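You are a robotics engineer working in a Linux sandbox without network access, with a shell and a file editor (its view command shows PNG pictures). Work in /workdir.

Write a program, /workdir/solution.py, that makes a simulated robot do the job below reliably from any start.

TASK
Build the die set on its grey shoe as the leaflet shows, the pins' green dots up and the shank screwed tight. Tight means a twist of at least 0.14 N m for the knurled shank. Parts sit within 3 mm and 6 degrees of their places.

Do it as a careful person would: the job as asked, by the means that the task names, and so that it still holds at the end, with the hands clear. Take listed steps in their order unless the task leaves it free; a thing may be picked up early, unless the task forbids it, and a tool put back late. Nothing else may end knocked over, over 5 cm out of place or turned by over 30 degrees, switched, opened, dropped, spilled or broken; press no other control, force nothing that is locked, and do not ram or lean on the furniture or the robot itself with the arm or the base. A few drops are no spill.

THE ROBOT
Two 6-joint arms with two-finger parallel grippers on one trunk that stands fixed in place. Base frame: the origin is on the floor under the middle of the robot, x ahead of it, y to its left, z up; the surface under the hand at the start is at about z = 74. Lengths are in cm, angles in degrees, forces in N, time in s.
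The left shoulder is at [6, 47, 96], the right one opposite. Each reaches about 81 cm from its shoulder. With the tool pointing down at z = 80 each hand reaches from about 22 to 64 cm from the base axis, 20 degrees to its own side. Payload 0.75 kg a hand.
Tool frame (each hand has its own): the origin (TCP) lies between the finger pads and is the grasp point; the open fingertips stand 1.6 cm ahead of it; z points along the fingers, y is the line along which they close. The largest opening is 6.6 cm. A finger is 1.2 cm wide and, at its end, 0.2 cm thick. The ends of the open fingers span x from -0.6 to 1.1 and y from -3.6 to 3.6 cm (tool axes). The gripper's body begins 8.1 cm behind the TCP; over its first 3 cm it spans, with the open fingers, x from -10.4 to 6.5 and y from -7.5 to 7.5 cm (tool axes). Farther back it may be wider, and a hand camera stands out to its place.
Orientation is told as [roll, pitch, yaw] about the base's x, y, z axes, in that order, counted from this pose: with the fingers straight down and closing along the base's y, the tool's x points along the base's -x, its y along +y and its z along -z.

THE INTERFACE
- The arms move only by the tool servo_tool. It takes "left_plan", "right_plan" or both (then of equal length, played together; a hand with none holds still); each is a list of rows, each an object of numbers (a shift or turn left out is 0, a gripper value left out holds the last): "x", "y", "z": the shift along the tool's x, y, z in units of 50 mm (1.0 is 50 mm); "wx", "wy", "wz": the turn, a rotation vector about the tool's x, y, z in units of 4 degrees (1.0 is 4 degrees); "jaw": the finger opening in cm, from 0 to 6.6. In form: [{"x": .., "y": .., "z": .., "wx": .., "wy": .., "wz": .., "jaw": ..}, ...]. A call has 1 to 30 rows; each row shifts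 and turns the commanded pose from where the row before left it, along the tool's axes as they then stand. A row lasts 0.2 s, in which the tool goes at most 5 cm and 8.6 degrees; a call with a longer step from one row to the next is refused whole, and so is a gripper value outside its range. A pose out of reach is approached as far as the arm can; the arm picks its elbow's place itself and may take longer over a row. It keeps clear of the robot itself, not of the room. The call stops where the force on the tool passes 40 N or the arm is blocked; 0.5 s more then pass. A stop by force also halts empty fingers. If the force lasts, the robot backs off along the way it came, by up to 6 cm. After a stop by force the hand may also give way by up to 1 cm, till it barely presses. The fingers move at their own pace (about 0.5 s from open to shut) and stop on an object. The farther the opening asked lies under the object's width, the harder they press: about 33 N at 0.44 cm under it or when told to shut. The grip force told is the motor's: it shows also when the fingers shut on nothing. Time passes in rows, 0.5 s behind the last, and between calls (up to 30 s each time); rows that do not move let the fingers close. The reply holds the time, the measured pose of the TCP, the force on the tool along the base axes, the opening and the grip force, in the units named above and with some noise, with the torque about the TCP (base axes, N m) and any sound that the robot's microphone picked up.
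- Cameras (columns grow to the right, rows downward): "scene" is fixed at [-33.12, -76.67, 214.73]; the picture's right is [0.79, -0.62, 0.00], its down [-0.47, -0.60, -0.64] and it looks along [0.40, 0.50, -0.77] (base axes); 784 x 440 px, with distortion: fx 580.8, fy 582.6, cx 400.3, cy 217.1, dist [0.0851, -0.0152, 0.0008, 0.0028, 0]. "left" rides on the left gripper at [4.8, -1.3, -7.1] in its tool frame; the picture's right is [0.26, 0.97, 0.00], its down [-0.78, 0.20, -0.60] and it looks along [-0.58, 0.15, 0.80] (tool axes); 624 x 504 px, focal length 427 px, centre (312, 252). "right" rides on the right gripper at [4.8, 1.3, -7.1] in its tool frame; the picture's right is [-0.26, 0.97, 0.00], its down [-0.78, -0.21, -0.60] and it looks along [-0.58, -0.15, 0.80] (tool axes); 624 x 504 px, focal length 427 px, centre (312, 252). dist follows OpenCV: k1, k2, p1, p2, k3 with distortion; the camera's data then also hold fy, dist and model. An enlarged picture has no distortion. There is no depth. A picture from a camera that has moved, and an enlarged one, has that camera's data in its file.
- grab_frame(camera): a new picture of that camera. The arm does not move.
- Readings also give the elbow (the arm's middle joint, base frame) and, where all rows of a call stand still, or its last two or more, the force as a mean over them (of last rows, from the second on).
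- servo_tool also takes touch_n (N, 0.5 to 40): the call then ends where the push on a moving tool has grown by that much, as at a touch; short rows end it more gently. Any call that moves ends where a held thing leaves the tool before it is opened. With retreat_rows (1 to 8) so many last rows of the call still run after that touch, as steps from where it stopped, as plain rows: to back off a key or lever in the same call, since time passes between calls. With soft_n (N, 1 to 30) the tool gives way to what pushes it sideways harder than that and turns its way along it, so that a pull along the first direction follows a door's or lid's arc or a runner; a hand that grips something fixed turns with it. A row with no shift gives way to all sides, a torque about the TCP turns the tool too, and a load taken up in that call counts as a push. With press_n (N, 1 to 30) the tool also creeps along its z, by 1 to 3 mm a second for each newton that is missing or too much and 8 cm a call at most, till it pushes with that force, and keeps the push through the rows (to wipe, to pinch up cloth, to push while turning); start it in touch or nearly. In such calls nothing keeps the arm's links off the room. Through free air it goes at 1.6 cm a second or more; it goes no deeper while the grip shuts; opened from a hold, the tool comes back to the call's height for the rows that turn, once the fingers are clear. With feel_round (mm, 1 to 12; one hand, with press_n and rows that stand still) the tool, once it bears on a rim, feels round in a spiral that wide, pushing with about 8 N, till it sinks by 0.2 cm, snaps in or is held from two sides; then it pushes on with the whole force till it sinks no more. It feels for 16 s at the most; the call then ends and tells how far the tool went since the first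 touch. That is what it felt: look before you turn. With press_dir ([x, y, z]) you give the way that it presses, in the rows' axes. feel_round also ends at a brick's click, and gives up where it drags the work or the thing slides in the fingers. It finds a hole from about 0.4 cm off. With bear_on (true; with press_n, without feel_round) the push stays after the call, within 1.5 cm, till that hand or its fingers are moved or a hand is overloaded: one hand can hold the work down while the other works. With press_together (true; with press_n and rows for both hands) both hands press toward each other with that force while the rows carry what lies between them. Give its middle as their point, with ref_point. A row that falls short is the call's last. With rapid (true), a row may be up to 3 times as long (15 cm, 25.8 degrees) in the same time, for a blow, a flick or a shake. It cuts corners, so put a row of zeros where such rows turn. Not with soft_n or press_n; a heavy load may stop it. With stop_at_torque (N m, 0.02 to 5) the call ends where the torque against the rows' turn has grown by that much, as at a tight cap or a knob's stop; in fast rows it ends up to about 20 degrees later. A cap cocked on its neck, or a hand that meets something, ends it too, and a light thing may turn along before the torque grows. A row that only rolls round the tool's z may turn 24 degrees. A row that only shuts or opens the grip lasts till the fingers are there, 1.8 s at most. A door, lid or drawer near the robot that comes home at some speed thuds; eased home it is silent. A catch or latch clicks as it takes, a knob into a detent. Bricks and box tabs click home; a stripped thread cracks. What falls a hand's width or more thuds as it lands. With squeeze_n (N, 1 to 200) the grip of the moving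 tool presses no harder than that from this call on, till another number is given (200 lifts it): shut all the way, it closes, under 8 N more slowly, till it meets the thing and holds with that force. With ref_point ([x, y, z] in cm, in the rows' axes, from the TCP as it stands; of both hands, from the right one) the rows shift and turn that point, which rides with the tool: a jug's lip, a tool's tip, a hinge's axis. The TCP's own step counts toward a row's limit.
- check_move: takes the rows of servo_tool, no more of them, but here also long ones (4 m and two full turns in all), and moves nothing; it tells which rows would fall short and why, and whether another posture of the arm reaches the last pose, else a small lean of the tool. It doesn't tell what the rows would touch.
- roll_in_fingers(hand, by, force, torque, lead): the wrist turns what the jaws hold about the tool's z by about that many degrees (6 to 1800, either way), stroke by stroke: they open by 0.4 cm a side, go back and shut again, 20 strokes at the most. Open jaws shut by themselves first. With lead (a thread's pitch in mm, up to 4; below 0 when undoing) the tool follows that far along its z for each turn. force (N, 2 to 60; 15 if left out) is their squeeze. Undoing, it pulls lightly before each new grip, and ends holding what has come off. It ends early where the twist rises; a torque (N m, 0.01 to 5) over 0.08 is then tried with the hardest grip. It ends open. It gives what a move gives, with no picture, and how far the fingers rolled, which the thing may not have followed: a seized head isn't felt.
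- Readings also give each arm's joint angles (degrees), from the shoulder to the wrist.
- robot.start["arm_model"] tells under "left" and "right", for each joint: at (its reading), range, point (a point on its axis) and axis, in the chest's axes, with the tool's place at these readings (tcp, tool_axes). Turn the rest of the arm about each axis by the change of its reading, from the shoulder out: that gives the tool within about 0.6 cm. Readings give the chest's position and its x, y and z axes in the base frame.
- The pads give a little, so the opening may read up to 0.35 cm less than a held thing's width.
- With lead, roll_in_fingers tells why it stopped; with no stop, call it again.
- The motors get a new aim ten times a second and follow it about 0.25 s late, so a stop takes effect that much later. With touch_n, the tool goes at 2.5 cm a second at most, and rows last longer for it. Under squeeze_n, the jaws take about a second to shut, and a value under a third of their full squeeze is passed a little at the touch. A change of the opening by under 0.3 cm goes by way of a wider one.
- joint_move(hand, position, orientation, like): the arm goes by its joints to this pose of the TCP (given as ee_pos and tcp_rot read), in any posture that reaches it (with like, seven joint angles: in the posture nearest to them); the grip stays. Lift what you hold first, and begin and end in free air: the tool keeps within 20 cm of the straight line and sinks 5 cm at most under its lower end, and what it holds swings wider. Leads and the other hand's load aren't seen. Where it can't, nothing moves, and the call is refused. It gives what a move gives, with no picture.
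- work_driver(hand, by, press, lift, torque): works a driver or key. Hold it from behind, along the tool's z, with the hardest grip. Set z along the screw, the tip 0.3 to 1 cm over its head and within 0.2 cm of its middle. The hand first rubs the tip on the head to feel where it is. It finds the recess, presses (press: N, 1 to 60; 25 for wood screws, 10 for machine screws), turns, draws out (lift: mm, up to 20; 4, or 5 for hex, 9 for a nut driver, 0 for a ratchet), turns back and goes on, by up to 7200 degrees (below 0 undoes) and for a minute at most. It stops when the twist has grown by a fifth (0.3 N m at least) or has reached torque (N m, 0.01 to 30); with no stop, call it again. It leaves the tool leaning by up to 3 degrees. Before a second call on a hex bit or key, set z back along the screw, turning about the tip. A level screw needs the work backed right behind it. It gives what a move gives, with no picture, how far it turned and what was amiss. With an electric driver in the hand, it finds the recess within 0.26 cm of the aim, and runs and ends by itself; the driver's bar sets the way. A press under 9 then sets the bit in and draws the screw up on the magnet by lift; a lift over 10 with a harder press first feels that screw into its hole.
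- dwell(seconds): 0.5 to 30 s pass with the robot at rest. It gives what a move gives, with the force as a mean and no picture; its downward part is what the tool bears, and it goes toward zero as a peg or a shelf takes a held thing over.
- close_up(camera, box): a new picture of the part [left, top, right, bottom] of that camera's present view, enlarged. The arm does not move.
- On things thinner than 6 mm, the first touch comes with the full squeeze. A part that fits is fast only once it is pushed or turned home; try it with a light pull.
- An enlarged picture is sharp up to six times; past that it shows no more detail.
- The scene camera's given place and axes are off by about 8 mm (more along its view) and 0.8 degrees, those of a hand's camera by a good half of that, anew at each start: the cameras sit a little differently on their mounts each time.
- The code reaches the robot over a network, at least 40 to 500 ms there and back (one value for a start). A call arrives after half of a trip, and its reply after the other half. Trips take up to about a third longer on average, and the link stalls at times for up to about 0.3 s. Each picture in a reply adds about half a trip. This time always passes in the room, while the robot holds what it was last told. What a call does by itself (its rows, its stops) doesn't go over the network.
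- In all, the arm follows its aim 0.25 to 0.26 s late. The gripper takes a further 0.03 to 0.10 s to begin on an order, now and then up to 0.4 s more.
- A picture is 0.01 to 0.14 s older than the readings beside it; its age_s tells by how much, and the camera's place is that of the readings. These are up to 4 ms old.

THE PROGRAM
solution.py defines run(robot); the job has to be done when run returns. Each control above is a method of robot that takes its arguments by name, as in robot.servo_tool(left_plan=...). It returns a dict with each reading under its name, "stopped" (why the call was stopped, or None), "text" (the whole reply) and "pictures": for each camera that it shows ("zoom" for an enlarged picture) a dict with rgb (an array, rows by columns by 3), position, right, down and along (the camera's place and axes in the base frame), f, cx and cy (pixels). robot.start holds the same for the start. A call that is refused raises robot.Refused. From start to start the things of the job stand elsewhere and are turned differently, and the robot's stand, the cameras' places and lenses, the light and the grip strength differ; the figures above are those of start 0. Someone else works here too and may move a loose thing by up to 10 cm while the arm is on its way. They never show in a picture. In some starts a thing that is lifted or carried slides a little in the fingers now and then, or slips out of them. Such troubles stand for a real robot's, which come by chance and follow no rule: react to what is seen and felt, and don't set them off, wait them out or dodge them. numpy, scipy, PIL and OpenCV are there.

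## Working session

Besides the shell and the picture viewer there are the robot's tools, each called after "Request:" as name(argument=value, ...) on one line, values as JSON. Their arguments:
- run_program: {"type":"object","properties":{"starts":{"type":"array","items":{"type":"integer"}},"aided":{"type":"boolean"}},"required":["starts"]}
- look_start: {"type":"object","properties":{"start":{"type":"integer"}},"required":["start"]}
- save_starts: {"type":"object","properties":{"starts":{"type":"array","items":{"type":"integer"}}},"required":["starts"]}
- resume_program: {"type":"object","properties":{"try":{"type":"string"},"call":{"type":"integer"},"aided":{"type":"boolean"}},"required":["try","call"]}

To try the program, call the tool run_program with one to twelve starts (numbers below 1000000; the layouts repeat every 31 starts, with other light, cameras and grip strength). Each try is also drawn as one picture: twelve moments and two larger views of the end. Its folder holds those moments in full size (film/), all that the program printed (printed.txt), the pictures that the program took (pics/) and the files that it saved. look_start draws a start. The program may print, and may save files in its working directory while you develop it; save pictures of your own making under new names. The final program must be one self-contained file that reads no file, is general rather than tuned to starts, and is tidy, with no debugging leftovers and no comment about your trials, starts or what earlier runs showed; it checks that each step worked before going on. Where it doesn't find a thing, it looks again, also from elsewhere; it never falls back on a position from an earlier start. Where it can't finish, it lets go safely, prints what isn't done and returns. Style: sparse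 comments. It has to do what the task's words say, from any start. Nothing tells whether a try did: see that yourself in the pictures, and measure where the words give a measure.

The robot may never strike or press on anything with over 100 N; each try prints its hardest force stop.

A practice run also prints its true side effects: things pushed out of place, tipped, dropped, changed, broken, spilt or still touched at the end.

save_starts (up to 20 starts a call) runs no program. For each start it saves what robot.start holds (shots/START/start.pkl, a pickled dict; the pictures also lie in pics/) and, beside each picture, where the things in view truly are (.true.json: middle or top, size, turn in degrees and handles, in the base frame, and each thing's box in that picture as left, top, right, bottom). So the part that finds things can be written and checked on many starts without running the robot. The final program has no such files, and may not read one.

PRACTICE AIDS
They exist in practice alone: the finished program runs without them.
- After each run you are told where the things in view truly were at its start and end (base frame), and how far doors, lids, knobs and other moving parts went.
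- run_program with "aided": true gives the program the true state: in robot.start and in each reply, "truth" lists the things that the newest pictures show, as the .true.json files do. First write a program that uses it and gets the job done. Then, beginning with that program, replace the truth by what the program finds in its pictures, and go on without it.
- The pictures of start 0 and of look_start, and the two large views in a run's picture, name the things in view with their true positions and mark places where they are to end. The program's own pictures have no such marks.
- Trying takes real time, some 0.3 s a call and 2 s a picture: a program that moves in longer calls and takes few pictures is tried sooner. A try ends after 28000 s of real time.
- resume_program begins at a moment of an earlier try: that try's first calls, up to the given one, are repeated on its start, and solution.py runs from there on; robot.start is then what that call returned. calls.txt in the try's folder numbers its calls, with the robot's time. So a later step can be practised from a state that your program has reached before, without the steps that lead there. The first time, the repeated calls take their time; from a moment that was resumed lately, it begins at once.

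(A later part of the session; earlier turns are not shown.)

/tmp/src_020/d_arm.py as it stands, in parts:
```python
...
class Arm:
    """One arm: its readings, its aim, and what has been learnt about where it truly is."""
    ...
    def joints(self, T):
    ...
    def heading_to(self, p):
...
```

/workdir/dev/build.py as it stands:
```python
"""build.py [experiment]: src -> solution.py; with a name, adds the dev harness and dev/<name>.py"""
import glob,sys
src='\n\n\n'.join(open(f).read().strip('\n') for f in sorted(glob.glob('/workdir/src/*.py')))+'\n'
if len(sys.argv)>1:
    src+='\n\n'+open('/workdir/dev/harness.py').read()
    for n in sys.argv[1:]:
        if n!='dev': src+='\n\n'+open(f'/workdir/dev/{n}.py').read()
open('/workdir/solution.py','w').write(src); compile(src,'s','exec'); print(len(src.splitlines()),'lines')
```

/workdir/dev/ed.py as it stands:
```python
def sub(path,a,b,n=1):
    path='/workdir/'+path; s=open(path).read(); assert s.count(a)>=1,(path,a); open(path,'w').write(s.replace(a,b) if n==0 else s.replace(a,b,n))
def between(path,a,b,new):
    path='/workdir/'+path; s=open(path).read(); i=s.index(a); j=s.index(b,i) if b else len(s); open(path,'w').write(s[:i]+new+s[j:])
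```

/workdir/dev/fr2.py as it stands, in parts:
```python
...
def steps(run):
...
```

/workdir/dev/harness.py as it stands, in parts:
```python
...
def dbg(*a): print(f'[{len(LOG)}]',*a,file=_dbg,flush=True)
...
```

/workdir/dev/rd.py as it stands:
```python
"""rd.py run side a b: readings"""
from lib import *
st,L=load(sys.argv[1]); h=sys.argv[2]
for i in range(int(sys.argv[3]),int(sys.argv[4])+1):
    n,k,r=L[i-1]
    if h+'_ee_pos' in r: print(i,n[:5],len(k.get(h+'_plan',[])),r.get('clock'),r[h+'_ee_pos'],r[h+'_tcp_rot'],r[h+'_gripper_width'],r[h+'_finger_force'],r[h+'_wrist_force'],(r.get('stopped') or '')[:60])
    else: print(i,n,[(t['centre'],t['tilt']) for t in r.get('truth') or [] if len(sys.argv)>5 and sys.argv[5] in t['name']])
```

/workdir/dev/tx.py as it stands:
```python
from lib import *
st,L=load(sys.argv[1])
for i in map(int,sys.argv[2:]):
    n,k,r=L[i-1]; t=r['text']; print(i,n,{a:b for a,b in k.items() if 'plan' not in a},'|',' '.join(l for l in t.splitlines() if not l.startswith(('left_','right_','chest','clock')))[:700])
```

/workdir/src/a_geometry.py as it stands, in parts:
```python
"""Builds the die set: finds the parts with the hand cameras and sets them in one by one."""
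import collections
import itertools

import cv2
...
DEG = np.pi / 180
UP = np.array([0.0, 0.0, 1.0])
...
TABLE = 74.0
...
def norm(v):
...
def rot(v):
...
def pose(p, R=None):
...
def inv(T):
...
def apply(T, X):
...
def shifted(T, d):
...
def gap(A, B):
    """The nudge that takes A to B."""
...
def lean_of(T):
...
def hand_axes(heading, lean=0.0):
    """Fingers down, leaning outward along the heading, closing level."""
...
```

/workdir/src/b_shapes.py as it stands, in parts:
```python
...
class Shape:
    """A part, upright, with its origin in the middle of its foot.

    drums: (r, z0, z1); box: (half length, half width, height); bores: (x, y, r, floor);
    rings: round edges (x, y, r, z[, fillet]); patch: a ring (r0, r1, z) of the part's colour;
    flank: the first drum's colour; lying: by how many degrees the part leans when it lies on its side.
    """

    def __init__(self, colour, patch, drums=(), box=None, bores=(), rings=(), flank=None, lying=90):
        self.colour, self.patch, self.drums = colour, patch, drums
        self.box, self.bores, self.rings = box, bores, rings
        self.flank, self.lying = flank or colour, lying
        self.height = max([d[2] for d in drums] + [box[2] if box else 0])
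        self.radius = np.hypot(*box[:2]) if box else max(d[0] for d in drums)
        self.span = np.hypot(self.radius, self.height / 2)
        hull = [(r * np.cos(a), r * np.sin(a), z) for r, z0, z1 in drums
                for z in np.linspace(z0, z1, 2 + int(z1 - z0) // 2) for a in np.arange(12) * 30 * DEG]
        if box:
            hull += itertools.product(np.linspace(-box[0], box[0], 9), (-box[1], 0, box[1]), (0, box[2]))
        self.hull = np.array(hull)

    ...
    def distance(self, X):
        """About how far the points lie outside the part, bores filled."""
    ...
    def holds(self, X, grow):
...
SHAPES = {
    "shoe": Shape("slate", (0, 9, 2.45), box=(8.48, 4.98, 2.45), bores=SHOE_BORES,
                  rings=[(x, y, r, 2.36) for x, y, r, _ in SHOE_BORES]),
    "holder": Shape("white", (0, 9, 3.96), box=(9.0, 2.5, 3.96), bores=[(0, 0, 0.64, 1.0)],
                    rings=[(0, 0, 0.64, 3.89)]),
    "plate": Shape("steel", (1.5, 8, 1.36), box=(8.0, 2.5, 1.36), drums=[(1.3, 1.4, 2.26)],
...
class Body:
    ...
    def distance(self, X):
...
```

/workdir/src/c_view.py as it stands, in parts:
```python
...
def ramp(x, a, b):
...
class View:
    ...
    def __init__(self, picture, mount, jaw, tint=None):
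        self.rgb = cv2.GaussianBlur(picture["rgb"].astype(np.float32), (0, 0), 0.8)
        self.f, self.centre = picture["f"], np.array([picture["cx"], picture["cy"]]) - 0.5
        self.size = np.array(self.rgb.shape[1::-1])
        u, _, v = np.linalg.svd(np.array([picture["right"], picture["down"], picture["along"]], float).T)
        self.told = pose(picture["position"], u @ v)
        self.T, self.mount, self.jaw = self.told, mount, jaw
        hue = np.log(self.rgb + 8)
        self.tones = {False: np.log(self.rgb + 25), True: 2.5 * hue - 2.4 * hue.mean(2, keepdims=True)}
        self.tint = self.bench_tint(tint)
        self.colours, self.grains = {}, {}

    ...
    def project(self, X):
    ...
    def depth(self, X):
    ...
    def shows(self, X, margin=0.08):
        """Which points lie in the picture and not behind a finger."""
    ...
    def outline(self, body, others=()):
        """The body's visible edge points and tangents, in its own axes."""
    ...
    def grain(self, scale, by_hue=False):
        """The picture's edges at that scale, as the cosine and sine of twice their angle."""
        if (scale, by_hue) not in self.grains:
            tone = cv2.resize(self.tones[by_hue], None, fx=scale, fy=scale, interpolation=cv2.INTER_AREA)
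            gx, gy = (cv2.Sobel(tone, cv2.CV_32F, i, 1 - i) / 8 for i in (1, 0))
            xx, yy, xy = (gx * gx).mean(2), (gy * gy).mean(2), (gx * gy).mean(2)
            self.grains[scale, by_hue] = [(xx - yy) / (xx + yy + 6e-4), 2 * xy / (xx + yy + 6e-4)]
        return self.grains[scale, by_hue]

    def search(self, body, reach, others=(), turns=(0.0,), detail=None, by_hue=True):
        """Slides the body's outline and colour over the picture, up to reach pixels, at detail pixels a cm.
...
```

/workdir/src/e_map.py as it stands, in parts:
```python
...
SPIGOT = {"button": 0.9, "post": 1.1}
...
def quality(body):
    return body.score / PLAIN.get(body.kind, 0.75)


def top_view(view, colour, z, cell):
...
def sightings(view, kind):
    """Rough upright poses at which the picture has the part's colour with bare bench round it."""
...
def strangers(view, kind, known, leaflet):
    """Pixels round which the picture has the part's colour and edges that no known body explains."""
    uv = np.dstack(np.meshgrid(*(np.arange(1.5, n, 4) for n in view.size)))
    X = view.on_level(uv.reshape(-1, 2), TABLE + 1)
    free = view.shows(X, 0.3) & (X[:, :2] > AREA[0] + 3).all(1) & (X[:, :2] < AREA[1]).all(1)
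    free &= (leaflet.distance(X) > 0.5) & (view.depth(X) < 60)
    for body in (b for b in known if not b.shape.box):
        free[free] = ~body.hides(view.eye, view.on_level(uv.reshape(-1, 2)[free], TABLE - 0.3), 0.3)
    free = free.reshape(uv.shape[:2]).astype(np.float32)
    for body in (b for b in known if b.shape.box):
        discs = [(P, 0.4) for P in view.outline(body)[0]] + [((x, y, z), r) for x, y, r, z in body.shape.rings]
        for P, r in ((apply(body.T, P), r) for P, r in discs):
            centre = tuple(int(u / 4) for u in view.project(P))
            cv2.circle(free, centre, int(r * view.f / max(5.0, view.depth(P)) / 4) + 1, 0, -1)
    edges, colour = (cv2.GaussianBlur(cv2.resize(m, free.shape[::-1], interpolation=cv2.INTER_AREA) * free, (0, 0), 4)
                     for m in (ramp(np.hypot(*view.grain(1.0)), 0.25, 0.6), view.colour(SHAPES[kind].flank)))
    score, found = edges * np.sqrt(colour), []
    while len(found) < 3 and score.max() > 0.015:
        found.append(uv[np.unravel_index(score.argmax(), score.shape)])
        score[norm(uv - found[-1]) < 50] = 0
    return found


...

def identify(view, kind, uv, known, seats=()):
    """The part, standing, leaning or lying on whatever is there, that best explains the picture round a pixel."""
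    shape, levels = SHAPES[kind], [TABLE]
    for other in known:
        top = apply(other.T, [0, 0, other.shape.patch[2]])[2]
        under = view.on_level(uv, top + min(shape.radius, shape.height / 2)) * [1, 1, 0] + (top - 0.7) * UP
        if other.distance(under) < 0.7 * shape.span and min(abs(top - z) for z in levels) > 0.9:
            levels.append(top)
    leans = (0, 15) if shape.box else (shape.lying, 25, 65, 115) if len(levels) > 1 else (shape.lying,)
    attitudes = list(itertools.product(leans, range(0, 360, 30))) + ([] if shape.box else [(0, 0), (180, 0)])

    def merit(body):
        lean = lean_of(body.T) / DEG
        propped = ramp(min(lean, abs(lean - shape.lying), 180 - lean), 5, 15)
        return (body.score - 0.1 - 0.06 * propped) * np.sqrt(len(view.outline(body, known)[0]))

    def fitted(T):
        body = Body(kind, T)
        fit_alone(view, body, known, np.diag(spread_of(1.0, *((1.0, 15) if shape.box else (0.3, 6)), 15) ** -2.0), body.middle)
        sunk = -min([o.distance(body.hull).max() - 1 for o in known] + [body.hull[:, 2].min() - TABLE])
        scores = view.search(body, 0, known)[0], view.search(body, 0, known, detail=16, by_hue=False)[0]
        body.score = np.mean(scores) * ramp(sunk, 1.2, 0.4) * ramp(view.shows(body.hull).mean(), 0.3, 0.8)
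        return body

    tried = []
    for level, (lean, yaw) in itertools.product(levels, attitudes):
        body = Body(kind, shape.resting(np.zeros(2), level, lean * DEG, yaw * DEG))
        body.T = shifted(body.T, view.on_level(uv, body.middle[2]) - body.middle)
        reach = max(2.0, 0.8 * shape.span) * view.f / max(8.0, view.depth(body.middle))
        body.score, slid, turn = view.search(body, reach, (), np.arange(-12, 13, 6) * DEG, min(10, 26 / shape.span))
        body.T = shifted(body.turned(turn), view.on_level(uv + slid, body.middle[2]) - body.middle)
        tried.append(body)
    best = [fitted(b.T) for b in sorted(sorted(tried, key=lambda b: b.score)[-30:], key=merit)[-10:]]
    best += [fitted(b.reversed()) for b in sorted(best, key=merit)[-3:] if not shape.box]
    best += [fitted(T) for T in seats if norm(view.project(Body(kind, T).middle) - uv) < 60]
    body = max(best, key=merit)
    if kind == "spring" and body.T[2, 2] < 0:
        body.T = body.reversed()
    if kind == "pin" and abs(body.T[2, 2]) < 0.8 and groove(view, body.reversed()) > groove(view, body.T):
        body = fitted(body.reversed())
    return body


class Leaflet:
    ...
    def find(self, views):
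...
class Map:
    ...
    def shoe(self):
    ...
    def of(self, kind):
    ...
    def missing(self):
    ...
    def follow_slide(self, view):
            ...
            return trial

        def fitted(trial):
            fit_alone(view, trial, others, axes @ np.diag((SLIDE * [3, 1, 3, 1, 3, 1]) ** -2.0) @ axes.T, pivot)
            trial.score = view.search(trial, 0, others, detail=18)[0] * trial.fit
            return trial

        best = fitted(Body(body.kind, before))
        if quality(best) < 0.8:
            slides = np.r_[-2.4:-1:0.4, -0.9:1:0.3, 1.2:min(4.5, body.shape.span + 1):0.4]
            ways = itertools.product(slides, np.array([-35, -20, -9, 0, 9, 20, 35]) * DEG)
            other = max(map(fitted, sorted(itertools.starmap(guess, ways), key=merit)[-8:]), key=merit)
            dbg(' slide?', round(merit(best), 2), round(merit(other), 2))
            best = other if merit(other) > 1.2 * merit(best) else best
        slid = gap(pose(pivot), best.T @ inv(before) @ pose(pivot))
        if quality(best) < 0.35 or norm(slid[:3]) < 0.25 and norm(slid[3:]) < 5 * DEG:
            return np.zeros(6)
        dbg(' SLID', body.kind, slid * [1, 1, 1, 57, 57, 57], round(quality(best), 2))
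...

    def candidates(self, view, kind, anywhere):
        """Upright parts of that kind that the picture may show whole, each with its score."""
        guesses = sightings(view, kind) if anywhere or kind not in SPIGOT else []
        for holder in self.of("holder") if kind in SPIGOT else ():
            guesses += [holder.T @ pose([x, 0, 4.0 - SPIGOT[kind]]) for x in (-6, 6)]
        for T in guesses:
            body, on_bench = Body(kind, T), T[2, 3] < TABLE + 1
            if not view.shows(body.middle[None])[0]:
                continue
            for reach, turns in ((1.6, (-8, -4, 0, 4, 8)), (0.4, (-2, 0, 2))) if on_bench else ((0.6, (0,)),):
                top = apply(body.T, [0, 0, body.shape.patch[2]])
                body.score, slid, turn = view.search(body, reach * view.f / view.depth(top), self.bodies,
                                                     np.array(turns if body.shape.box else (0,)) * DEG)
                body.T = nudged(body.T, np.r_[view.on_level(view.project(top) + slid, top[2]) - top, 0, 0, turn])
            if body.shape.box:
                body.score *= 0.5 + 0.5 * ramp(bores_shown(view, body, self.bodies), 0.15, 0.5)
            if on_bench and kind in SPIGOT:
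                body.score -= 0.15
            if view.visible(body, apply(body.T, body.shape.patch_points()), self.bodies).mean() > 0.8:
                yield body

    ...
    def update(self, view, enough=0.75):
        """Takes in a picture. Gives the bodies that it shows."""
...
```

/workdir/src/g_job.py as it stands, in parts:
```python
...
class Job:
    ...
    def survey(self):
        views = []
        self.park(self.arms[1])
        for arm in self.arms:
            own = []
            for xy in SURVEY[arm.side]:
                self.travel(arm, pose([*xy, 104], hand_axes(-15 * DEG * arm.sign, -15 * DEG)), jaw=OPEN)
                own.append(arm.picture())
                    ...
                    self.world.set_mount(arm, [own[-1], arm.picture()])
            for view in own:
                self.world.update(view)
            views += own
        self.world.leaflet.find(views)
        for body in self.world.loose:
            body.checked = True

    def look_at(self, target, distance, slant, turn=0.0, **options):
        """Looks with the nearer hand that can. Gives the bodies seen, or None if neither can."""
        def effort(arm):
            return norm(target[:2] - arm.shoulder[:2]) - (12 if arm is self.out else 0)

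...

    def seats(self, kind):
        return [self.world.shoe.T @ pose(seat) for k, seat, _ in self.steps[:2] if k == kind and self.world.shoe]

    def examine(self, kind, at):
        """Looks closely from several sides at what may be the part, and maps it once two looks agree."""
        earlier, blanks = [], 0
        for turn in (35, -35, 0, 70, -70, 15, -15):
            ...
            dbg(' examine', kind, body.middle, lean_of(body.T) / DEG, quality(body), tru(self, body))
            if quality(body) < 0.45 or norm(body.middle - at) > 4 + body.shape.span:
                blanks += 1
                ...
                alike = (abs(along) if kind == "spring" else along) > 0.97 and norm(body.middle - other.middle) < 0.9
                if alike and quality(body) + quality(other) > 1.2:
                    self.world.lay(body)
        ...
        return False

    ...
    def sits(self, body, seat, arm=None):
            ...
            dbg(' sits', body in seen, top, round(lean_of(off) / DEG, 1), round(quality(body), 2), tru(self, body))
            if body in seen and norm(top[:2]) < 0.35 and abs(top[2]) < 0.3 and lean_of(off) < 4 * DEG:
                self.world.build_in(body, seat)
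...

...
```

View /workdir/v/a.png

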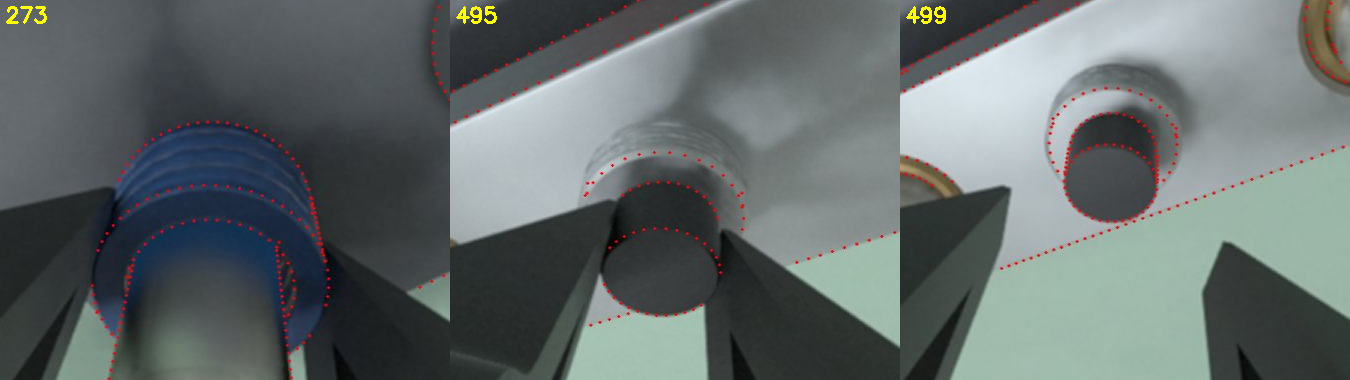

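```bash
cd /workdir; cat dev/t_ident.py dev/shots.py
```

```text
from shots import *
ims=[]; far=len(sys.argv)>1
def leaf(v):
    L=Leaflet.__new__(Leaflet); L.T=v.leaf; return L
for s in [s for s in shots() if s["kind"] in os.environ.get("K",s["kind"])]:
    c=np.array(s['c'])
    for v in (s['views'][:1] if far else s['views'][1:]):
        t=time.time(); known=[b for b in v.bodies]
        if far:
            S=strangers(v,s['kind'],known,leaf(v)); R=[identify(v,s['kind'],u,known) for u in S]
            print(s['run'][-3:],v.n,s['kind'],s['tilt'],[f"{norm(u-v.project(c)):.0f}px q{quality(b):.2f} e{norm(b.middle-c):.1f} t{lean_of(b.T)/DEG:.0f}" for u,b in zip(S,R)],f'{time.time()-t:.1f}s')
            if not R: continue
            b=max(R,key=quality)
        else:
            b=identify(v,s['kind'],v.project(c)+[15,-10],known)
        if b.kind=='pin' and not far: print(f'{groove(v,b.T):.3f}/{groove(v,b.reversed()):.3f}',end=' ')
        im=draw(v,[b],1,known); uv=v.project(c); r=int(5*v.f/v.depth(c))*(2 if s['kind']=='plate' else 1)
        cv2.circle(im,tuple(int(x) for x in v.project(apply(b.T,[0,0,b.shape.height]))),5,(0,255,255),-1)
        im=cv2.resize(cv2.getRectSubPix(im,(2*r,2*r),tuple(map(float,uv))),(200,200),interpolation=cv2.INTER_AREA)
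        cv2.putText(im,f"{v.n} q{quality(b):.2f} e{norm(b.middle-c):.1f} t{lean_of(b.T)/DEG:.0f}/{s['tilt']:.0f}",(2,12),0,.42,(0,255,255),1); ims.append(im)
cv2.imwrite('v/b.png' if far else 'v/a.png',mont(ims,8,1))
from lib import *
import re
def shots(runs=('021_start104','021_start105','021_start106','021_start107')):
    out=[]
    for run in runs:
        D=pickle.load(open(f'/workdir/runs/{run}/log.pkl','rb')); cur=None
        for l in open(f'/workdir/runs/{run}/dbg.txt'):
            m=re.match(r'\[(\d+)\] SHOT (\w+) (\[.*\]) (\S+) (\S+)',l)
            if not m: continue
            i=int(m[1]); c=eval(m[3])
            if cur is None or cur['c']!=c: cur=dict(run=run,kind=m[2],c=c,tilt=float(m[4]),yaw=float(m[5]),views=[]); out.append(cur)
            if i in D['views'] and not any(v.n==i for v in cur['views']): cur['views'].append(view_of(D,i))
    return [o for o in out if o['views']]
def view_of(D,i):
    side,T,mount,jaw,tint,bodies,leaf=D['views'][i]
    v=View(unpack(D['log'][i-1][2])['pictures'][side],mount,jaw,tint); v.T=T; v.n=i; v.bodies=[Body(k,T) for k,T in bodies]; v.leaf=leaf
    return v
if __name__=='__main__':
    ims=[]
    for s in shots():
        for v in s['views'][1:]:
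            uv=v.project(np.array(s['c'])); r=int(5.5*v.f/v.depth(np.array(s['c'])))*(2 if s['kind']=='plate' else 1)
            im=cv2.getRectSubPix(np.clip(v.rgb,0,255).astype(np.uint8),(2*r,2*r),tuple(map(float,uv)))[...,::-1]
            im=cv2.resize(im,(200,200)); cv2.putText(im,f"{s['run'][-3:]}/{v.n} {s['kind']}",(2,12),0,.45,(0,255,255),1); ims.append(im)
    cv2.imwrite('v/a.png',mont(ims,8,1)); print(len(ims))
```

```bash
cd /workdir/dev; python3 - <<'E'
from ed import *
M='src/e_map.py'; V='src/c_view.py'; B='src/b_shapes.py'
sub('src/a_geometry.py',"import collections\n","import collections\nimport copy\n")
sub(B,'''    flank: the first drum's colour; lying: by how many degrees the part leans when it lies on its side.''','''    flank: the first drum's colour; lying: by how many degrees the part leans when it lies on its side;
    marks: discs (x, y, r, z) within which it may show further edges.''')
sub(B,"flank=None, lying=90):","flank=None, lying=90, marks=()):")
sub(B,"self.flank, self.lying = flank or colour, lying","self.flank, self.lying, self.marks = flank or colour, lying, marks")
sub(B,"rings=[(0, 0, 0.64, 3.89)]),","rings=[(0, 0, 0.64, 3.89)], marks=[(-6, 0, 1.3, 3.96), (6, 0, 1.3, 3.96)]),")
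sub(V,"self.colours, self.grains = {}, {}","self.colours, self.grains, self.heed = {}, {}, np.ones(self.rgb.shape[:2], np.float32)")
sub(V,'''            self.grains[scale, by_hue] = [(xx - yy) / (xx + yy + 6e-4), 2 * xy / (xx + yy + 6e-4)]
        return self.grains[scale, by_hue]
''','''            weight = cv2.resize(self.heed, xx.shape[::-1], interpolation=cv2.INTER_AREA) / (xx + yy + 6e-4)
            self.grains[scale, by_hue] = [(xx - yy) * weight, 2 * xy * weight]
        return self.grains[scale, by_hue]

    def without(self, known):
        """This view, blind to the edges that the known bodies explain."""
        rest, a = copy.copy(self), np.arange(16) * np.pi / 8
        rest.grains, rest.heed = {}, self.heed.copy()
        for body in (b for b in known if self.depth(b.hull).min() > 1):
            shape, patches = body.shape, [body.shape.hull]
            if shape.box:
                patches = [np.array([P - 0.3 * t, P + 0.3 * t]) for P, t in zip(*self.outline(body))]
                patches += [np.c_[x + r * np.cos(a), y + r * np.sin(a), z + 0 * a] for x, y, r, z in (*shape.rings, *shape.marks)]
            for X in patches:
                corners = cv2.convexHull(np.rint(self.project(apply(body.T, X))).astype(np.int32))
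                cv2.fillConvexPoly(rest.heed, corners, 0)
                cv2.polylines(rest.heed, [corners], True, 0, int(0.25 * self.f / self.depth(body.middle)) + 3)
        return rest
''')
between(M,'''    for body in (b for b in known if not b.shape.box):
        free[free]''','''    score, found = edges''','''    view, free = view.without(known), free.reshape(uv.shape[:2]).astype(np.float32)
    edges, colour = (cv2.GaussianBlur(cv2.resize(m, free.shape[::-1], interpolation=cv2.INTER_AREA) * free, (0, 0), 4)
                     for m in (ramp(np.hypot(*view.grain(1.0)), 0.25, 0.6), view.colour(SHAPES[kind].flank) * view.heed))
''')
sub(M,'''def identify(view''','''def propped(body):
    """How plainly the body leans otherwise than it could on a flat surface, from 0 to 1."""
    lean = lean_of(body.T) / DEG
    return ramp(min(lean, abs(lean - body.shape.lying), 180 - lean), 5, 15)


def can_rest(body, known):
    """How credible it is, from 0 to 1, that the body rests there: borne, balanced and not inside anything."""
    X = body.hull
    room = np.min([o.distance(X) for o in known] + [X[:, 2] - TABLE], axis=0)
    inside = np.any([o.shape.holds(apply(inv(o.T), X), -0.6) for o in known] + [X[:, 2] < TABLE - 0.7], axis=0)
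    feet, a = X[room < max(0.6, room.min() + 0.3), :2] - body.xy, np.arange(12) * 30 * DEG
    overhang = -(feet @ [np.cos(a), np.sin(a)]).max(0).min()
    return ramp(room.min(), 1.5, 0.7) * ramp(inside.mean(), 0.2, 0.03) * (1 - propped(body) * ramp(overhang, 0.1, 0.8))


def identify(view''')
sub(M,'''        lean = lean_of(body.T) / DEG
        propped = ramp(min(lean, abs(lean - shape.lying), 180 - lean), 5, 15)
        return (body.score - 0.1 - 0.06 * propped)''','''        return (body.score - 0.1 - 0.06 * propped(body))''')
sub(M,"    shape, levels = SHAPES[kind], [TABLE]\n","    shape, levels, rest = SHAPES[kind], [TABLE], view.without(known)\n")
sub(M,"    def fitted(T):\n","    def fitted(T, judge=rest):\n")
between(M,"        sunk = -min(","        return body\n\n    tried",'''        scores = judge.search(body, 0, known)[0], judge.search(body, 0, known, detail=16, by_hue=False)[0]
        body.score = np.mean(scores) * can_rest(body, known) * ramp(view.shows(body.hull).mean(), 0.3, 0.8)
''')
sub(M,"body.score, slid, turn = view.search(body, reach, (), np.arange(-12","body.score, slid, turn = rest.search(body, reach, (), np.arange(-12")
sub(M,"best += [fitted(T) for T in seats","best += [fitted(T, view) for T in seats")
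sub(M,"        if quality(best) < 0.8:\n","        if quality(best) < 0.8 and all(b.distance(best.hull).min() > 0 for b in others):\n")
E
cd ..; (K=pin,post,button,spring python3 dev/t_ident.py far > /tmp/f0.txt 2>&1; K=punch,bush,shank,plate python3 dev/t_ident.py far >> /tmp/f0.txt 2>&1) & python3 dev/t_ident.py >/dev/null; wait; cut -c1-120 /tmp/f0.txt; cat runs/02[23]*/dbg.txt | grep " sits" | awk -F']' '{print $3}' | awk '{print $2}' | sort -n | head -8 | tr '\n' ' '
```

```text
104 59 spring 90.0 ['8px q0.97 e0.5 t88', '57px q0.55 e1.7 t90', '52px q0.73 e1.7 t84'] 5.5s
104 104 post 90.0 ['0px q0.63 e0.5 t92'] 2.4s
104 126 spring 90.0 ['10px q0.88 e0.5 t89'] 1.1s
104 157 spring 0.0 ['275px q1.10 e21.6 t88', '16px q0.73 e0.6 t2', '36px q0.48 e0.5 t22'] 6.6s
104 199 spring 90.0 ['8px q1.06 e0.4 t89', '43px q0.65 e0.6 t89', '54px q0.62 e1.0 t89'] 2.9s
104 205 pin 90.0 ['23px q0.73 e0.6 t87', '196px q0.80 e15.4 t180', '27px q0.74 e0.6 t90'] 2.8s
104 227 pin 90.0 ['29px q0.84 e0.6 t87', '23px q0.87 e0.6 t87', '202px q0.60 e9.7 t25'] 4.0s
104 254 button 0.0 ['291px q0.33 e23.3 t94', '137px q0.70 e9.5 t178', '99px q0.74 e8.1 t83'] 4.0s
105 61 button 0.0 ['39px q0.62 e1.4 t20', '53px q0.53 e3.2 t89', '187px q0.35 e19.7 t25'] 8.0s
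105 122 pin 90.0 ['18px q0.84 e0.3 t91', '38px q0.84 e0.3 t91', '64px q0.47 e3.8 t178'] 2.7s
105 147 post 90.0 ['7px q0.63 e0.4 t87'] 0.9s
105 171 pin 90.0 ['14px q0.64 e0.5 t93', '40px q0.73 e0.4 t85', '63px q0.29 e1.1 t91'] 2.8s
105 177 pin 90.0 ['16px q0.75 e0.3 t88', '34px q0.67 e3.3 t176', '252px q0.49 e24.2 t93'] 4.0s
105 197 pin 90.0 ['14px q0.73 e0.4 t88', '42px q0.73 e2.7 t178', '64px q0.41 e3.9 t177'] 2.2s
106 118 pin 90.0 ['20px q0.72 e0.9 t86', '30px q0.74 e0.9 t87', '183px q0.30 e12.0 t179'] 3.4s
106 159 pin 90.0 ['13px q0.97 e1.0 t91', '43px q0.72 e1.2 t87', '202px q0.72 e21.8 t91'] 3.1s
106 182 spring 0.0 ['241px q1.19 e17.5 t1', '24px q0.66 e0.9 t1', '34px q0.63 e0.9 t1'] 5.3s
107 63 button 90.0 ['6px q0.47 e0.4 t91', '197px q0.45 e12.9 t67', '290px q0.22 e17.5 t77'] 3.7s
107 103 pin 90.0 ['35px q0.82 e0.5 t91', '18px q0.95 e0.7 t89', '112px q0.43 e6.4 t176'] 2.5s
107 127 spring 180.0 ['4px q0.87 e0.5 t1', '49px q0.24 e5.5 t85'] 3.2s
104 80 punch 0.0 ['123px q0.19 e11.1 t85', '139px q0.27 e10.2 t1', '16px q0.38 e1.6 t22'] 4.7s
104 132 punch 83.0 ['18px q0.64 e2.6 t6', '143px q0.24 e9.4 t3', '195px q0.14 e17.0 t4'] 3.0s
104 179 bush 0.0 ['7px q0.90 e0.6 t1', '64px q0.25 e2.8 t104', '45px q0.53 e1.1 t106'] 8.3s
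104 278 plate 3.0 ['8px q1.03 e0.5 t4', '58px q1.03 e0.5 t4', '71px q1.04 e0.5 t4'] 8.1s
105 84 punch 83.0 ['30px q0.84 e2.8 t2', '229px q0.21 e14.0 t2', '197px q0.08 e12.3 t83'] 6.4s
105 220 plate 17.0 ['7px q0.52 e0.7 t8', '69px q0.52 e1.8 t13', '64px q0.89 e0.5 t17'] 7.5s
106 98 punch 0.0 ['189px q0.21 e11.6 t179', '124px q0.31 e8.8 t3', '100px q0.30 e8.2 t83'] 6.1s
106 138 shank 0.0 ['16px q1.00 e1.0 t1', '204px q0.40 e15.8 t176', '174px q0.11 e11.8 t109'] 4.6s
107 154 shank 110.0 ['27px q1.21 e0.6 t110', '27px q1.21 e0.6 t110', '38px q0.61 e0.4 t108'] 3.5s
0.38 0.6 0.83 0.92 0.93 0.97 0.99 1.02 
```

View /workdir/v/a.png

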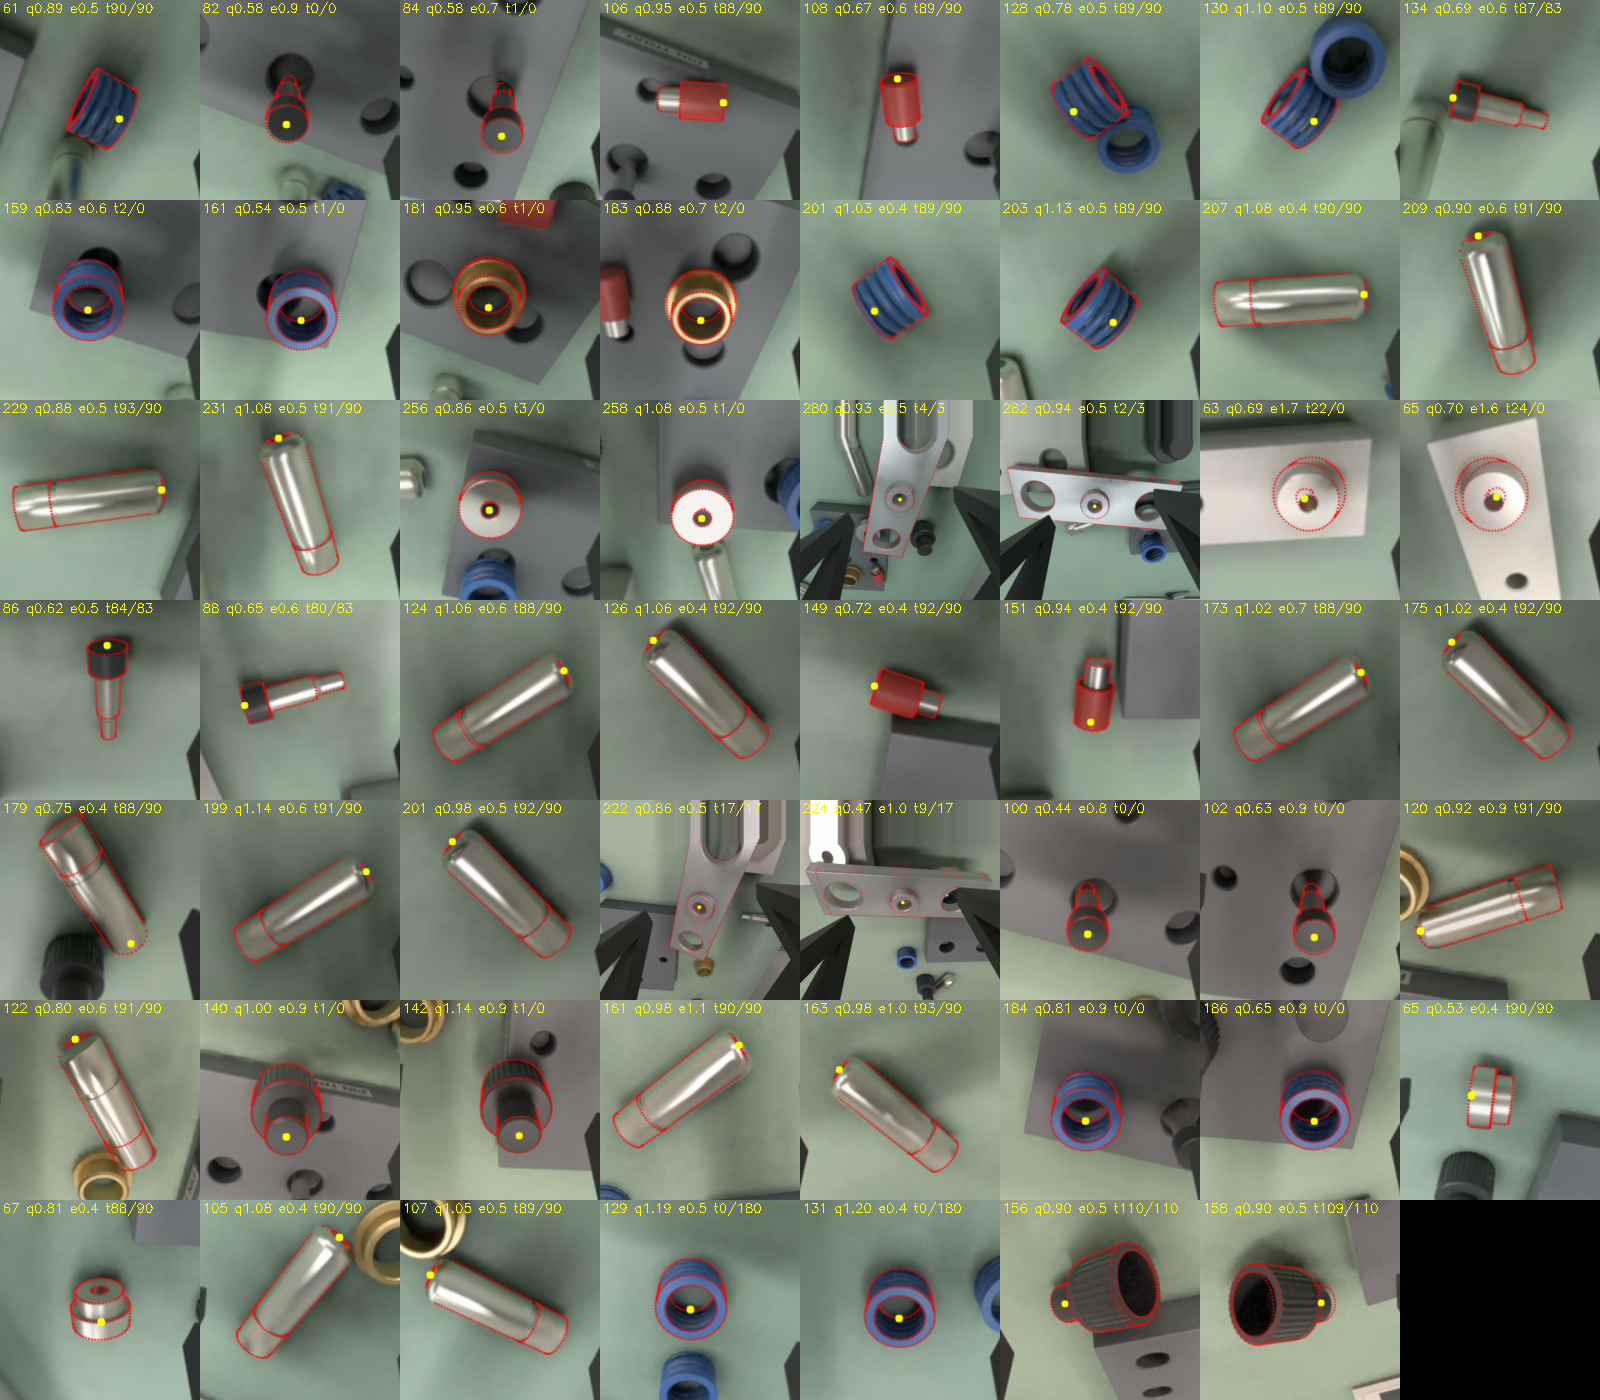

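```bash
cd /workdir; grep " sits" runs/02[23]*/dbg.txt | grep -E " 0\.(38|6|83) " | cut -c1-150
```

```text
runs/022_start102/dbg.txt:[238]  sits True [-0.02 -0.02 -0.01] 0.6 1.35 ([46.8, 16.1, 78.1], [74.5, 81.7], 0, -48.0)
runs/022_start102/dbg.txt:[277]  sits True [ 0.07  0.12 -0.01] 1.5 0.83 ([46.9, 4.8, 77.6], [76.5, 78.7], 0, 48.0)
runs/023_start109/dbg.txt:[241]  sits True [0.01 0.11 0.03] 0.6 1.07 ([41.9, 21.1, 77.6], [76.5, 78.7], 0, 104.0)
runs/023_start119/dbg.txt:[54]  sits False [ 0.55 -0.54 -1.7 ] 173.6 0.38 ([34.7, -11.7, 78.1], [77.1, 79.1], 0, -105.0)
runs/023_start119/dbg.txt:[56]  sits False [ 0.56 -0.55 -1.7 ] 173.6 0.6 ([34.7, -11.7, 78.1], [77.1, 79.1], 0, -105.0)
```

```bash
cd /workdir; python3 - <<'E'
import glob,re,collections
S=collections.defaultdict(list)
for f in glob.glob('runs/02[23]*/dbg.txt'):
    L=open(f).read().splitlines()
    for i,l in enumerate(L):
        if '=====' in l:
            k=l.split()[2]
            for p in [x for x in L[i+1:i+3] if 'PIC' in x]:
                m=re.findall(k+r':([\d.]+)/([\d.]+)',p)
                if m: S[k].append((*max(m),f[5:8]+'_'+f[14:17]+p[:p.index(']')+1]))
for k,v in S.items(): print(k,' '.join(f'{a}/{b}@{c}' for a,b,c in sorted(v)[:4]))
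E
cd dev; python3 - <<'E'
from ed import *
G='src/g_job.py'
between(G,'    def seats(self','    def examine','''    def seats(self, kind):
        """The poses in which a part of that kind may sit in a hole or on a pin."""
        poses = [shoe.T @ pose(seat) for k, seat, _ in self.steps[:2] if k == kind for shoe in self.world.of("shoe")]
        return poses + self.world.holder_seats(kind)

''')
sub(G,"quality(body) + quality(other) > 1.2","quality(body) + quality(other) > 1.1")
sub(G,"if quality(body) < 0.45 or","if quality(body) < 0.42 or")
sub(G,"if body in seen and norm(top[:2])","if body in seen and quality(body) > 0.6 and norm(top[:2])")
sub(G,'''            for view in own:
                self.world.update(view)
            views += own
        self.world.leaflet.find(views)
''','''            for view in own:
                self.world.update(view, enough=0.92)
            views += own
        self.world.leaflet.find(views)
        for view in views:
            if self.world.missing():
                self.world.update(view)
        for xy in itertools.product((54, 30), (-25, 0, 22, 45)):
            if self.world.missing():
                self.look_at(np.r_[xy, TABLE], 30, 10)
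''')
M='src/e_map.py'
sub(M,'''        guesses = sightings(view, kind) if anywhere or kind not in SPIGOT else []
        for holder in self.of("holder") if kind in SPIGOT else ():
            guesses += [holder.T @ pose([x, 0, 4.0 - SPIGOT[kind]]) for x in (-6, 6)]
        for T in guesses:''','''        for T in self.holder_seats(kind) + (sightings(view, kind) if anywhere or kind not in SPIGOT else []):''')
sub(M,'''    def candidates(self''','''    def holder_seats(self, kind):
        return [holder.T @ pose([x, 0, 4.0 - SPIGOT[kind]]) for holder in self.of("holder") for x in (-6, 6) if kind in SPIGOT]

    def candidates(self''')
E
```

```text
button 0.41/0.87@022_109[27] 0.42/0.90@023_109[27] 0.45/0.33@023_119[37] 0.45/0.82@022_109[25]
post 0.85/0.76@023_117[88] 0.88/0.76@023_117[86] 0.89/0.96@022_108[69] 0.90/0.99@023_117[124]
pin 0.52/0.80@022_108[98] 0.53/0.70@022_108[137] 0.56/0.88@022_103[91] 0.57/0.79@022_108[100]
spring 0.56/0.46@023_117[305] 0.62/0.46@023_117[307] 0.74/0.87@022_102[282] 0.77/0.58@022_102[279]
bush 0.79/0.88@022_102[355] 0.80/0.84@023_109[243] 0.81/0.91@023_109[279] 0.81/0.92@022_109[279]
plate 0.39/0.36@023_117[518] 0.42/0.34@023_117[430] 0.44/0.30@023_117[418] 0.44/0.35@023_117[516]
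punch 0.30/0.35@023_103[397] 0.38/0.33@023_103[400] 0.43/0.77@023_103[436] 0.44/0.85@023_103[516]
shank 0.69/0.84@022_109[405] 0.70/0.88@022_109[407] 0.72/0.77@022_109[860] 0.73/0.76@022_109[862]
```

```bash
cd /workdir; python3 dev/rd.py 023_start103 right 995 1001 punch; python3 dev/rd.py 023_start103 left 1001 1001; ls runs/023_start103/film | tail -4; dev/d start103 | awk -F'[][]' '$2>=604 && $2<=660' | grep -v PIC | cut -c1-110 | head -12; dev/d start117 | awk -F'[][]' '$2>=22 && $2<=82' | grep -v PIC | cut -c1-110 | head -40
```

```text
995 servo 1 1527.4 [31.06, -6.59, 76.39] [1.7, -4.3, 87.7] 1.68 20.1 [0.4, 1.8, 11.3] 
996 grab_frame [([31.0, -8.3, 74.7], 84), ([23.6, -7.4, 76.0], 0)]
997 servo 3 1529.1 [31.08, -6.59, 76.39] [1.6, -4.3, 87.7] 1.68 20.2 [0.8, -0.2, -2.3] 
998 servo 3 1530.5 [31.1, -6.59, 76.41] [1.5, -4.3, 87.8] 3.27 0.1 [0.3, -0.5, -1.8] 
999 servo 4 1531.9 [31.18, -6.87, 79.87] [1.5, -4.4, 87.6] 3.27 0.0 [4.0, 6.9, -6.0] 
1000 grab_frame [([31.0, -8.3, 74.7], 83), ([23.6, -7.4, 76.0], 0)]
1001 servo 23 1537.8 [26.5, -45.32, 108.0] [3.8, 0.7, 0.1] 3.27 0.0 [-0.8, 0.6, -4.2] 
1001 servo 0 1537.8 [26.82, 44.73, 108.23] [-1.5, 1.8, 1.7] 6.58 0.0 [-0.3, -0.6, 0.0] 
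08_865s.png
09_1067s.png
10_1252s.png
11_1538s.png
[604] examine punch [37.07 1.96 74.6] 83.22216598182268 0.7593151926994324 ([37.0, 1.5, 74.7], [73.5, 76.0], 8
[604] ===== punch right -52 0.0 [37.07 1.96] 82 -> [33. 0. 74.] 0 56
[616] slide? 0.62 0.73
[626] sink 0 0.0 [0.33 0.41 6.74] [-0.95 -1.76] 4.5
[627] sink 2.5 0.0 [0.24 0.02 6.37] [0.14 -2.58] 3.3
[628] sink 0 0.0 [0.34 0.47 6.73] [-0.99 -2.45] 4.7
[629] sink 2.5 0.0 [0.25 0.08 6.33] [0.41 -2.77] 1.3
[630] sink 0 0.0 [0.51 0.38 6.68] [-0.83 -3.01] 4.0
[631] sink 2.5 0.0 [0.37 0. 6.33] [0.31 -3.09] 0.1
[632] sink 0 0.0 [0.55 0.27 6.75] [-1.11 -3.21] 4.4
[633] sink 2.5 0.0 [0.39 -0.11 6.32] [0.26 -3.23] 0.3
[634] sink 0 0.0 [0.58 0.29 6.76] [-1.2 -3.57] 2.5
[22] ===== button left 8 0.0 [38.8 -4.83] 0 -> [41.54 14.97 75.6] 0 15
[35] slide? 0.65 0.67
[47] entry [0.16 0.11 1.28] [0.04 0.1] -3.4
[48] sink 0 None [-0.07 -0.1 0.81] [0.73 0.67] 2.6
[49] sink 1.5 None [-0.07 -0.1 0.81] [0.88 0.55] 4.7
[50] sink 3 None [-0.07 -0.12 0.8] [0.94 0.62] 7.3
[55] entry [0.12 0.08 1.26] [-0.26 -0.16] -0.9
[56] sink 0 None [-0.01 -0.05 0.75] [0.23 0.34] 4.8
[57] sink 1.5 None [-0.02 -0.06 0.74] [0.29 0.42] 6.6
[58] sink 3 None [-0.02 -0.05 0.73] [0.29 0.42] 10.5
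[65] entry [0.27 0.15 1.34] [-0.08 -0.06] -1.2
[66] sink 0 None [0.27 0.1 0.99] [-0.02 0.03] 5.9
[67] sink 1.5 None [0.27 0.12 0.98] [-0.1 0.1] 10.4
[68] sink 3 None [0.24 0.09 0.91] [-0.03 0.18] 12.3
[74] entry [0.06 0.16 1.25] [-0.06 0.36] -1.0
[75] sink 0 None [-0.06 -0.03 0.61] [0.52 0.8] 2.8
[76] sink 0 0.0 [-0. -0.02 0.34] [0.21 0.28] 3.3
[77] sink 0 0.0 [0.01 -0.01 0.09] [0.09 -0.01] 8.3
[78] sink 2.0 None [0.02 -0.01 0.08] [0.16 -0.08] 7.4
[79] home 3 0.06978049792934371 1.510418335863633 7.4 ([41.8, 15.5, 76.6], [75.6, 77.6], 0, -83.0)
```

```bash
cd /workdir; python3 dev/rd.py 023_start103 right 615 629 holder | cut -c1-120; python3 dev/tx.py 023_start103 619 626 628; python3 -c "
import cv2,numpy as np
a=[cv2.imread('runs/023_start103/film/'+f) for f in ('09_1067s.png','11_1538s.png')]; print(a[0].shape); cv2.imwrite('v/a.png',np.hstack(a))"
```

```text
615 servo 6 894.0 [36.35, -1.02, 79.54] [1.0, -29.7, 55.3] 1.68 20.0 [4.3, 5.3, -6.7] 
616 grab_frame [([26.6, -6.8, 76.0], 0)]
617 servo 23 900.2 [32.39, -0.96, 85.18] [-3.6, 50.9, 165.2] 1.68 20.3 [0.1, 2.3, 3.4] 
618 grab_frame [([26.6, -6.8, 76.0], 0)]
619 servo 6 901.6 [32.39, -0.95, 85.16] [-3.7, 50.9, 165.2] 1.68 19.7 [0.2, 0.6, 4.6] 
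620 servo 6 902.4 [32.39, -0.95, 85.15] [-3.7, 50.9, 165.2] 1.68 19.8 [-0.3, 1.1, 4.6] 
621 servo 6 903.2 [32.39, -0.95, 85.15] [-3.7, 50.9, 165.2] 1.68 19.8 [-0.9, 0.8, 4.5] 
622 servo 6 904.0 [32.39, -0.95, 85.14] [-3.7, 50.9, 165.2] 1.68 20.1 [-0.5, 1.1, 4.5] 
623 servo 6 904.9 [32.39, -0.95, 85.14] [-3.7, 50.9, 165.2] 1.68 20.0 [0.4, 0.5, 4.3] 
624 servo 6 905.7 [32.39, -0.95, 85.14] [-3.7, 50.9, 165.2] 1.68 20.1 [-0.6, 0.4, 5.0] 
625 grab_frame [([26.6, -6.8, 76.0], 0)]
626 servo 2 907.0 [32.39, -0.95, 85.13] [-3.7, 50.9, 165.2] 1.68 19.5 [-0.5, 0.6, 4.5] 
627 servo 1 908.0 [32.37, -1.37, 84.8] [-4.5, 49.6, 163.1] 1.68 20.4 [2.6, 10.7, 3.3] 
628 servo 4 909.5 [32.4, -0.95, 85.13] [-4.8, 50.8, 164.4] 1.68 20.1 [0.6, 3.0, 4.7] 
629 servo 1 910.2 [32.41, -1.33, 84.76] [-4.7, 49.3, 163.1] 1.68 19.8 [4.2, 7.0, 1.3] 
619 servo_tool {} | right hand out of reach, approached as far as the arm can: row 1 (row 1: the arm would meet the robot's body; short by 1.0 cm and 0.0 degrees) right joints allow a turn about the tool's z of: [230.0, -110.0]
626 servo_tool {} | right hand out of reach, approached as far as the arm can: row 1 (row 1: the arm would meet the robot's body; short by 0.5 cm and 1.0 degrees) right joints allow a turn about the tool's z of: [230.0, -110.0]
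628 servo_tool {} | right joints allow a turn about the tool's z of: [230.0, -110.0]
(400, 640, 3)
```

View /workdir/runs/023_start103/film/11_1538s.png

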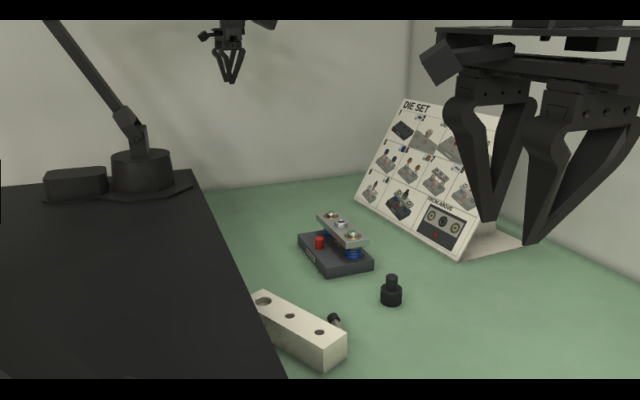

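```bash
cd /workdir; cat > dev/x_stand.py <<'E'
import re
def main(robot):
    rng=np.random.default_rng(1); out=[]; arms=[Arm(robot,h) for h in ('left','right')]
    def row(A,B):
        d=gap(A,B); return dict(zip(("x","y","z","wx","wy","wz"),np.r_[d[:3]@A[:3,:3]/5,d[3:]@A[:3,:3]/(4*DEG)].tolist()))
    while len(out)<700:
        arm=arms[len(out)%2]; a=rng.uniform(0,2*np.pi); t=rng.uniform(0,55)*DEG*(rng.random()<.8)
        p=np.array([rng.uniform(19,40),rng.uniform(-30,45),76.])
        R=rot(t*np.array([np.cos(a),np.sin(a),0]))@hand_axes(arm.heading_to(p)+rng.uniform(-150,150)*DEG); T=pose(p,R)
        ok=True
        for h in (0,10,20):
            q=arm.joints(shifted(T,h*UP))/DEG; ok&=min(81-q[1],q[2]-20,160-q[2],110-abs(q[3]),q[4]-2,125-q[4],172-abs(q[5]))>0.5
        if not ok or min(p[0],apply(T,[0,0,-20])[0])>32: continue
        P=[arm.read]+[shifted(T,h*UP) for h in np.r_[24,22,20:-.1:-.8]]
        r=robot.check_move(**{arm.side+'_plan':[row(A,B) for A,B in zip(P,P[1:])]})
        out.append((arm.side,P[1:],r['text']))
    pickle.dump(out,open('stand.pkl','wb'))
E
python3 dev/build.py x_stand
```

```text
1855 lines
```

Request:
run_program(starts=[1], aided=true)

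```text
start 1: the program ran to its end; ended at 163 s after 700 calls; force stops 0; side effects: none; picture: runs/024_start1/film.png
truly, at the start (base frame, cm): passed pin middle [38.3, 27.9, 77.6], turned 21.0 degrees; die spring middle [62.4, 0.7, 75.1], turned -138.0 degrees; guide bush middle [32.1, 32.0, 75.0], turned -114.0 degrees; passed pin middle [63.4, 20.8, 77.6], turned -78.0 degrees; die spring middle [30.3, 18.8, 75.1], turned -122.0 degrees; guide bush middle [45.0, 26.2, 75.0], turned -61.0 degrees; die button middle [36.1, -6.0, 78.1], turned -90.0 degrees; stop post middle [36.1, -18.0, 78.6], turned -90.0 degrees; top plate middle [54.4, -11.6, 75.1], turned -144.0 degrees; round punch middle [42.5, -13.1, 76.4], turned -72.0 degrees; knurled shank middle [28.9, -9.7, 76.4], turned 124.0 degrees; punch holder middle [36.1, -12.0, 76.0], turned -90.0 degrees; die shoe middle [45.1, 10.5, 75.2], turned -90.0 degrees
truly, at the end (base frame, cm): passed pin middle [38.3, 27.9, 77.6], turned 21.0 degrees; die spring middle [62.4, 0.7, 75.1], turned -138.0 degrees; guide bush middle [32.1, 32.0, 75.0], turned -114.0 degrees; passed pin middle [63.4, 20.8, 77.6], turned -78.0 degrees; die spring middle [30.3, 18.8, 75.1], turned -122.0 degrees; guide bush middle [45.0, 26.2, 75.0], turned -61.0 degrees; die button middle [36.1, -6.0, 78.1], turned -90.0 degrees; stop post middle [36.1, -18.0, 78.6], turned -90.0 degrees; top plate middle [54.4, -11.6, 75.1], turned -144.0 degrees; round punch middle [42.5, -13.1, 76.4], turned -72.0 degrees; knurled shank middle [28.9, -9.7, 76.4], turned 124.0 degrees; punch holder middle [36.1, -12.0, 76.0], turned -90.0 degrees; die shoe middle [45.1, 10.5, 75.2], turned -90.0 degrees
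```

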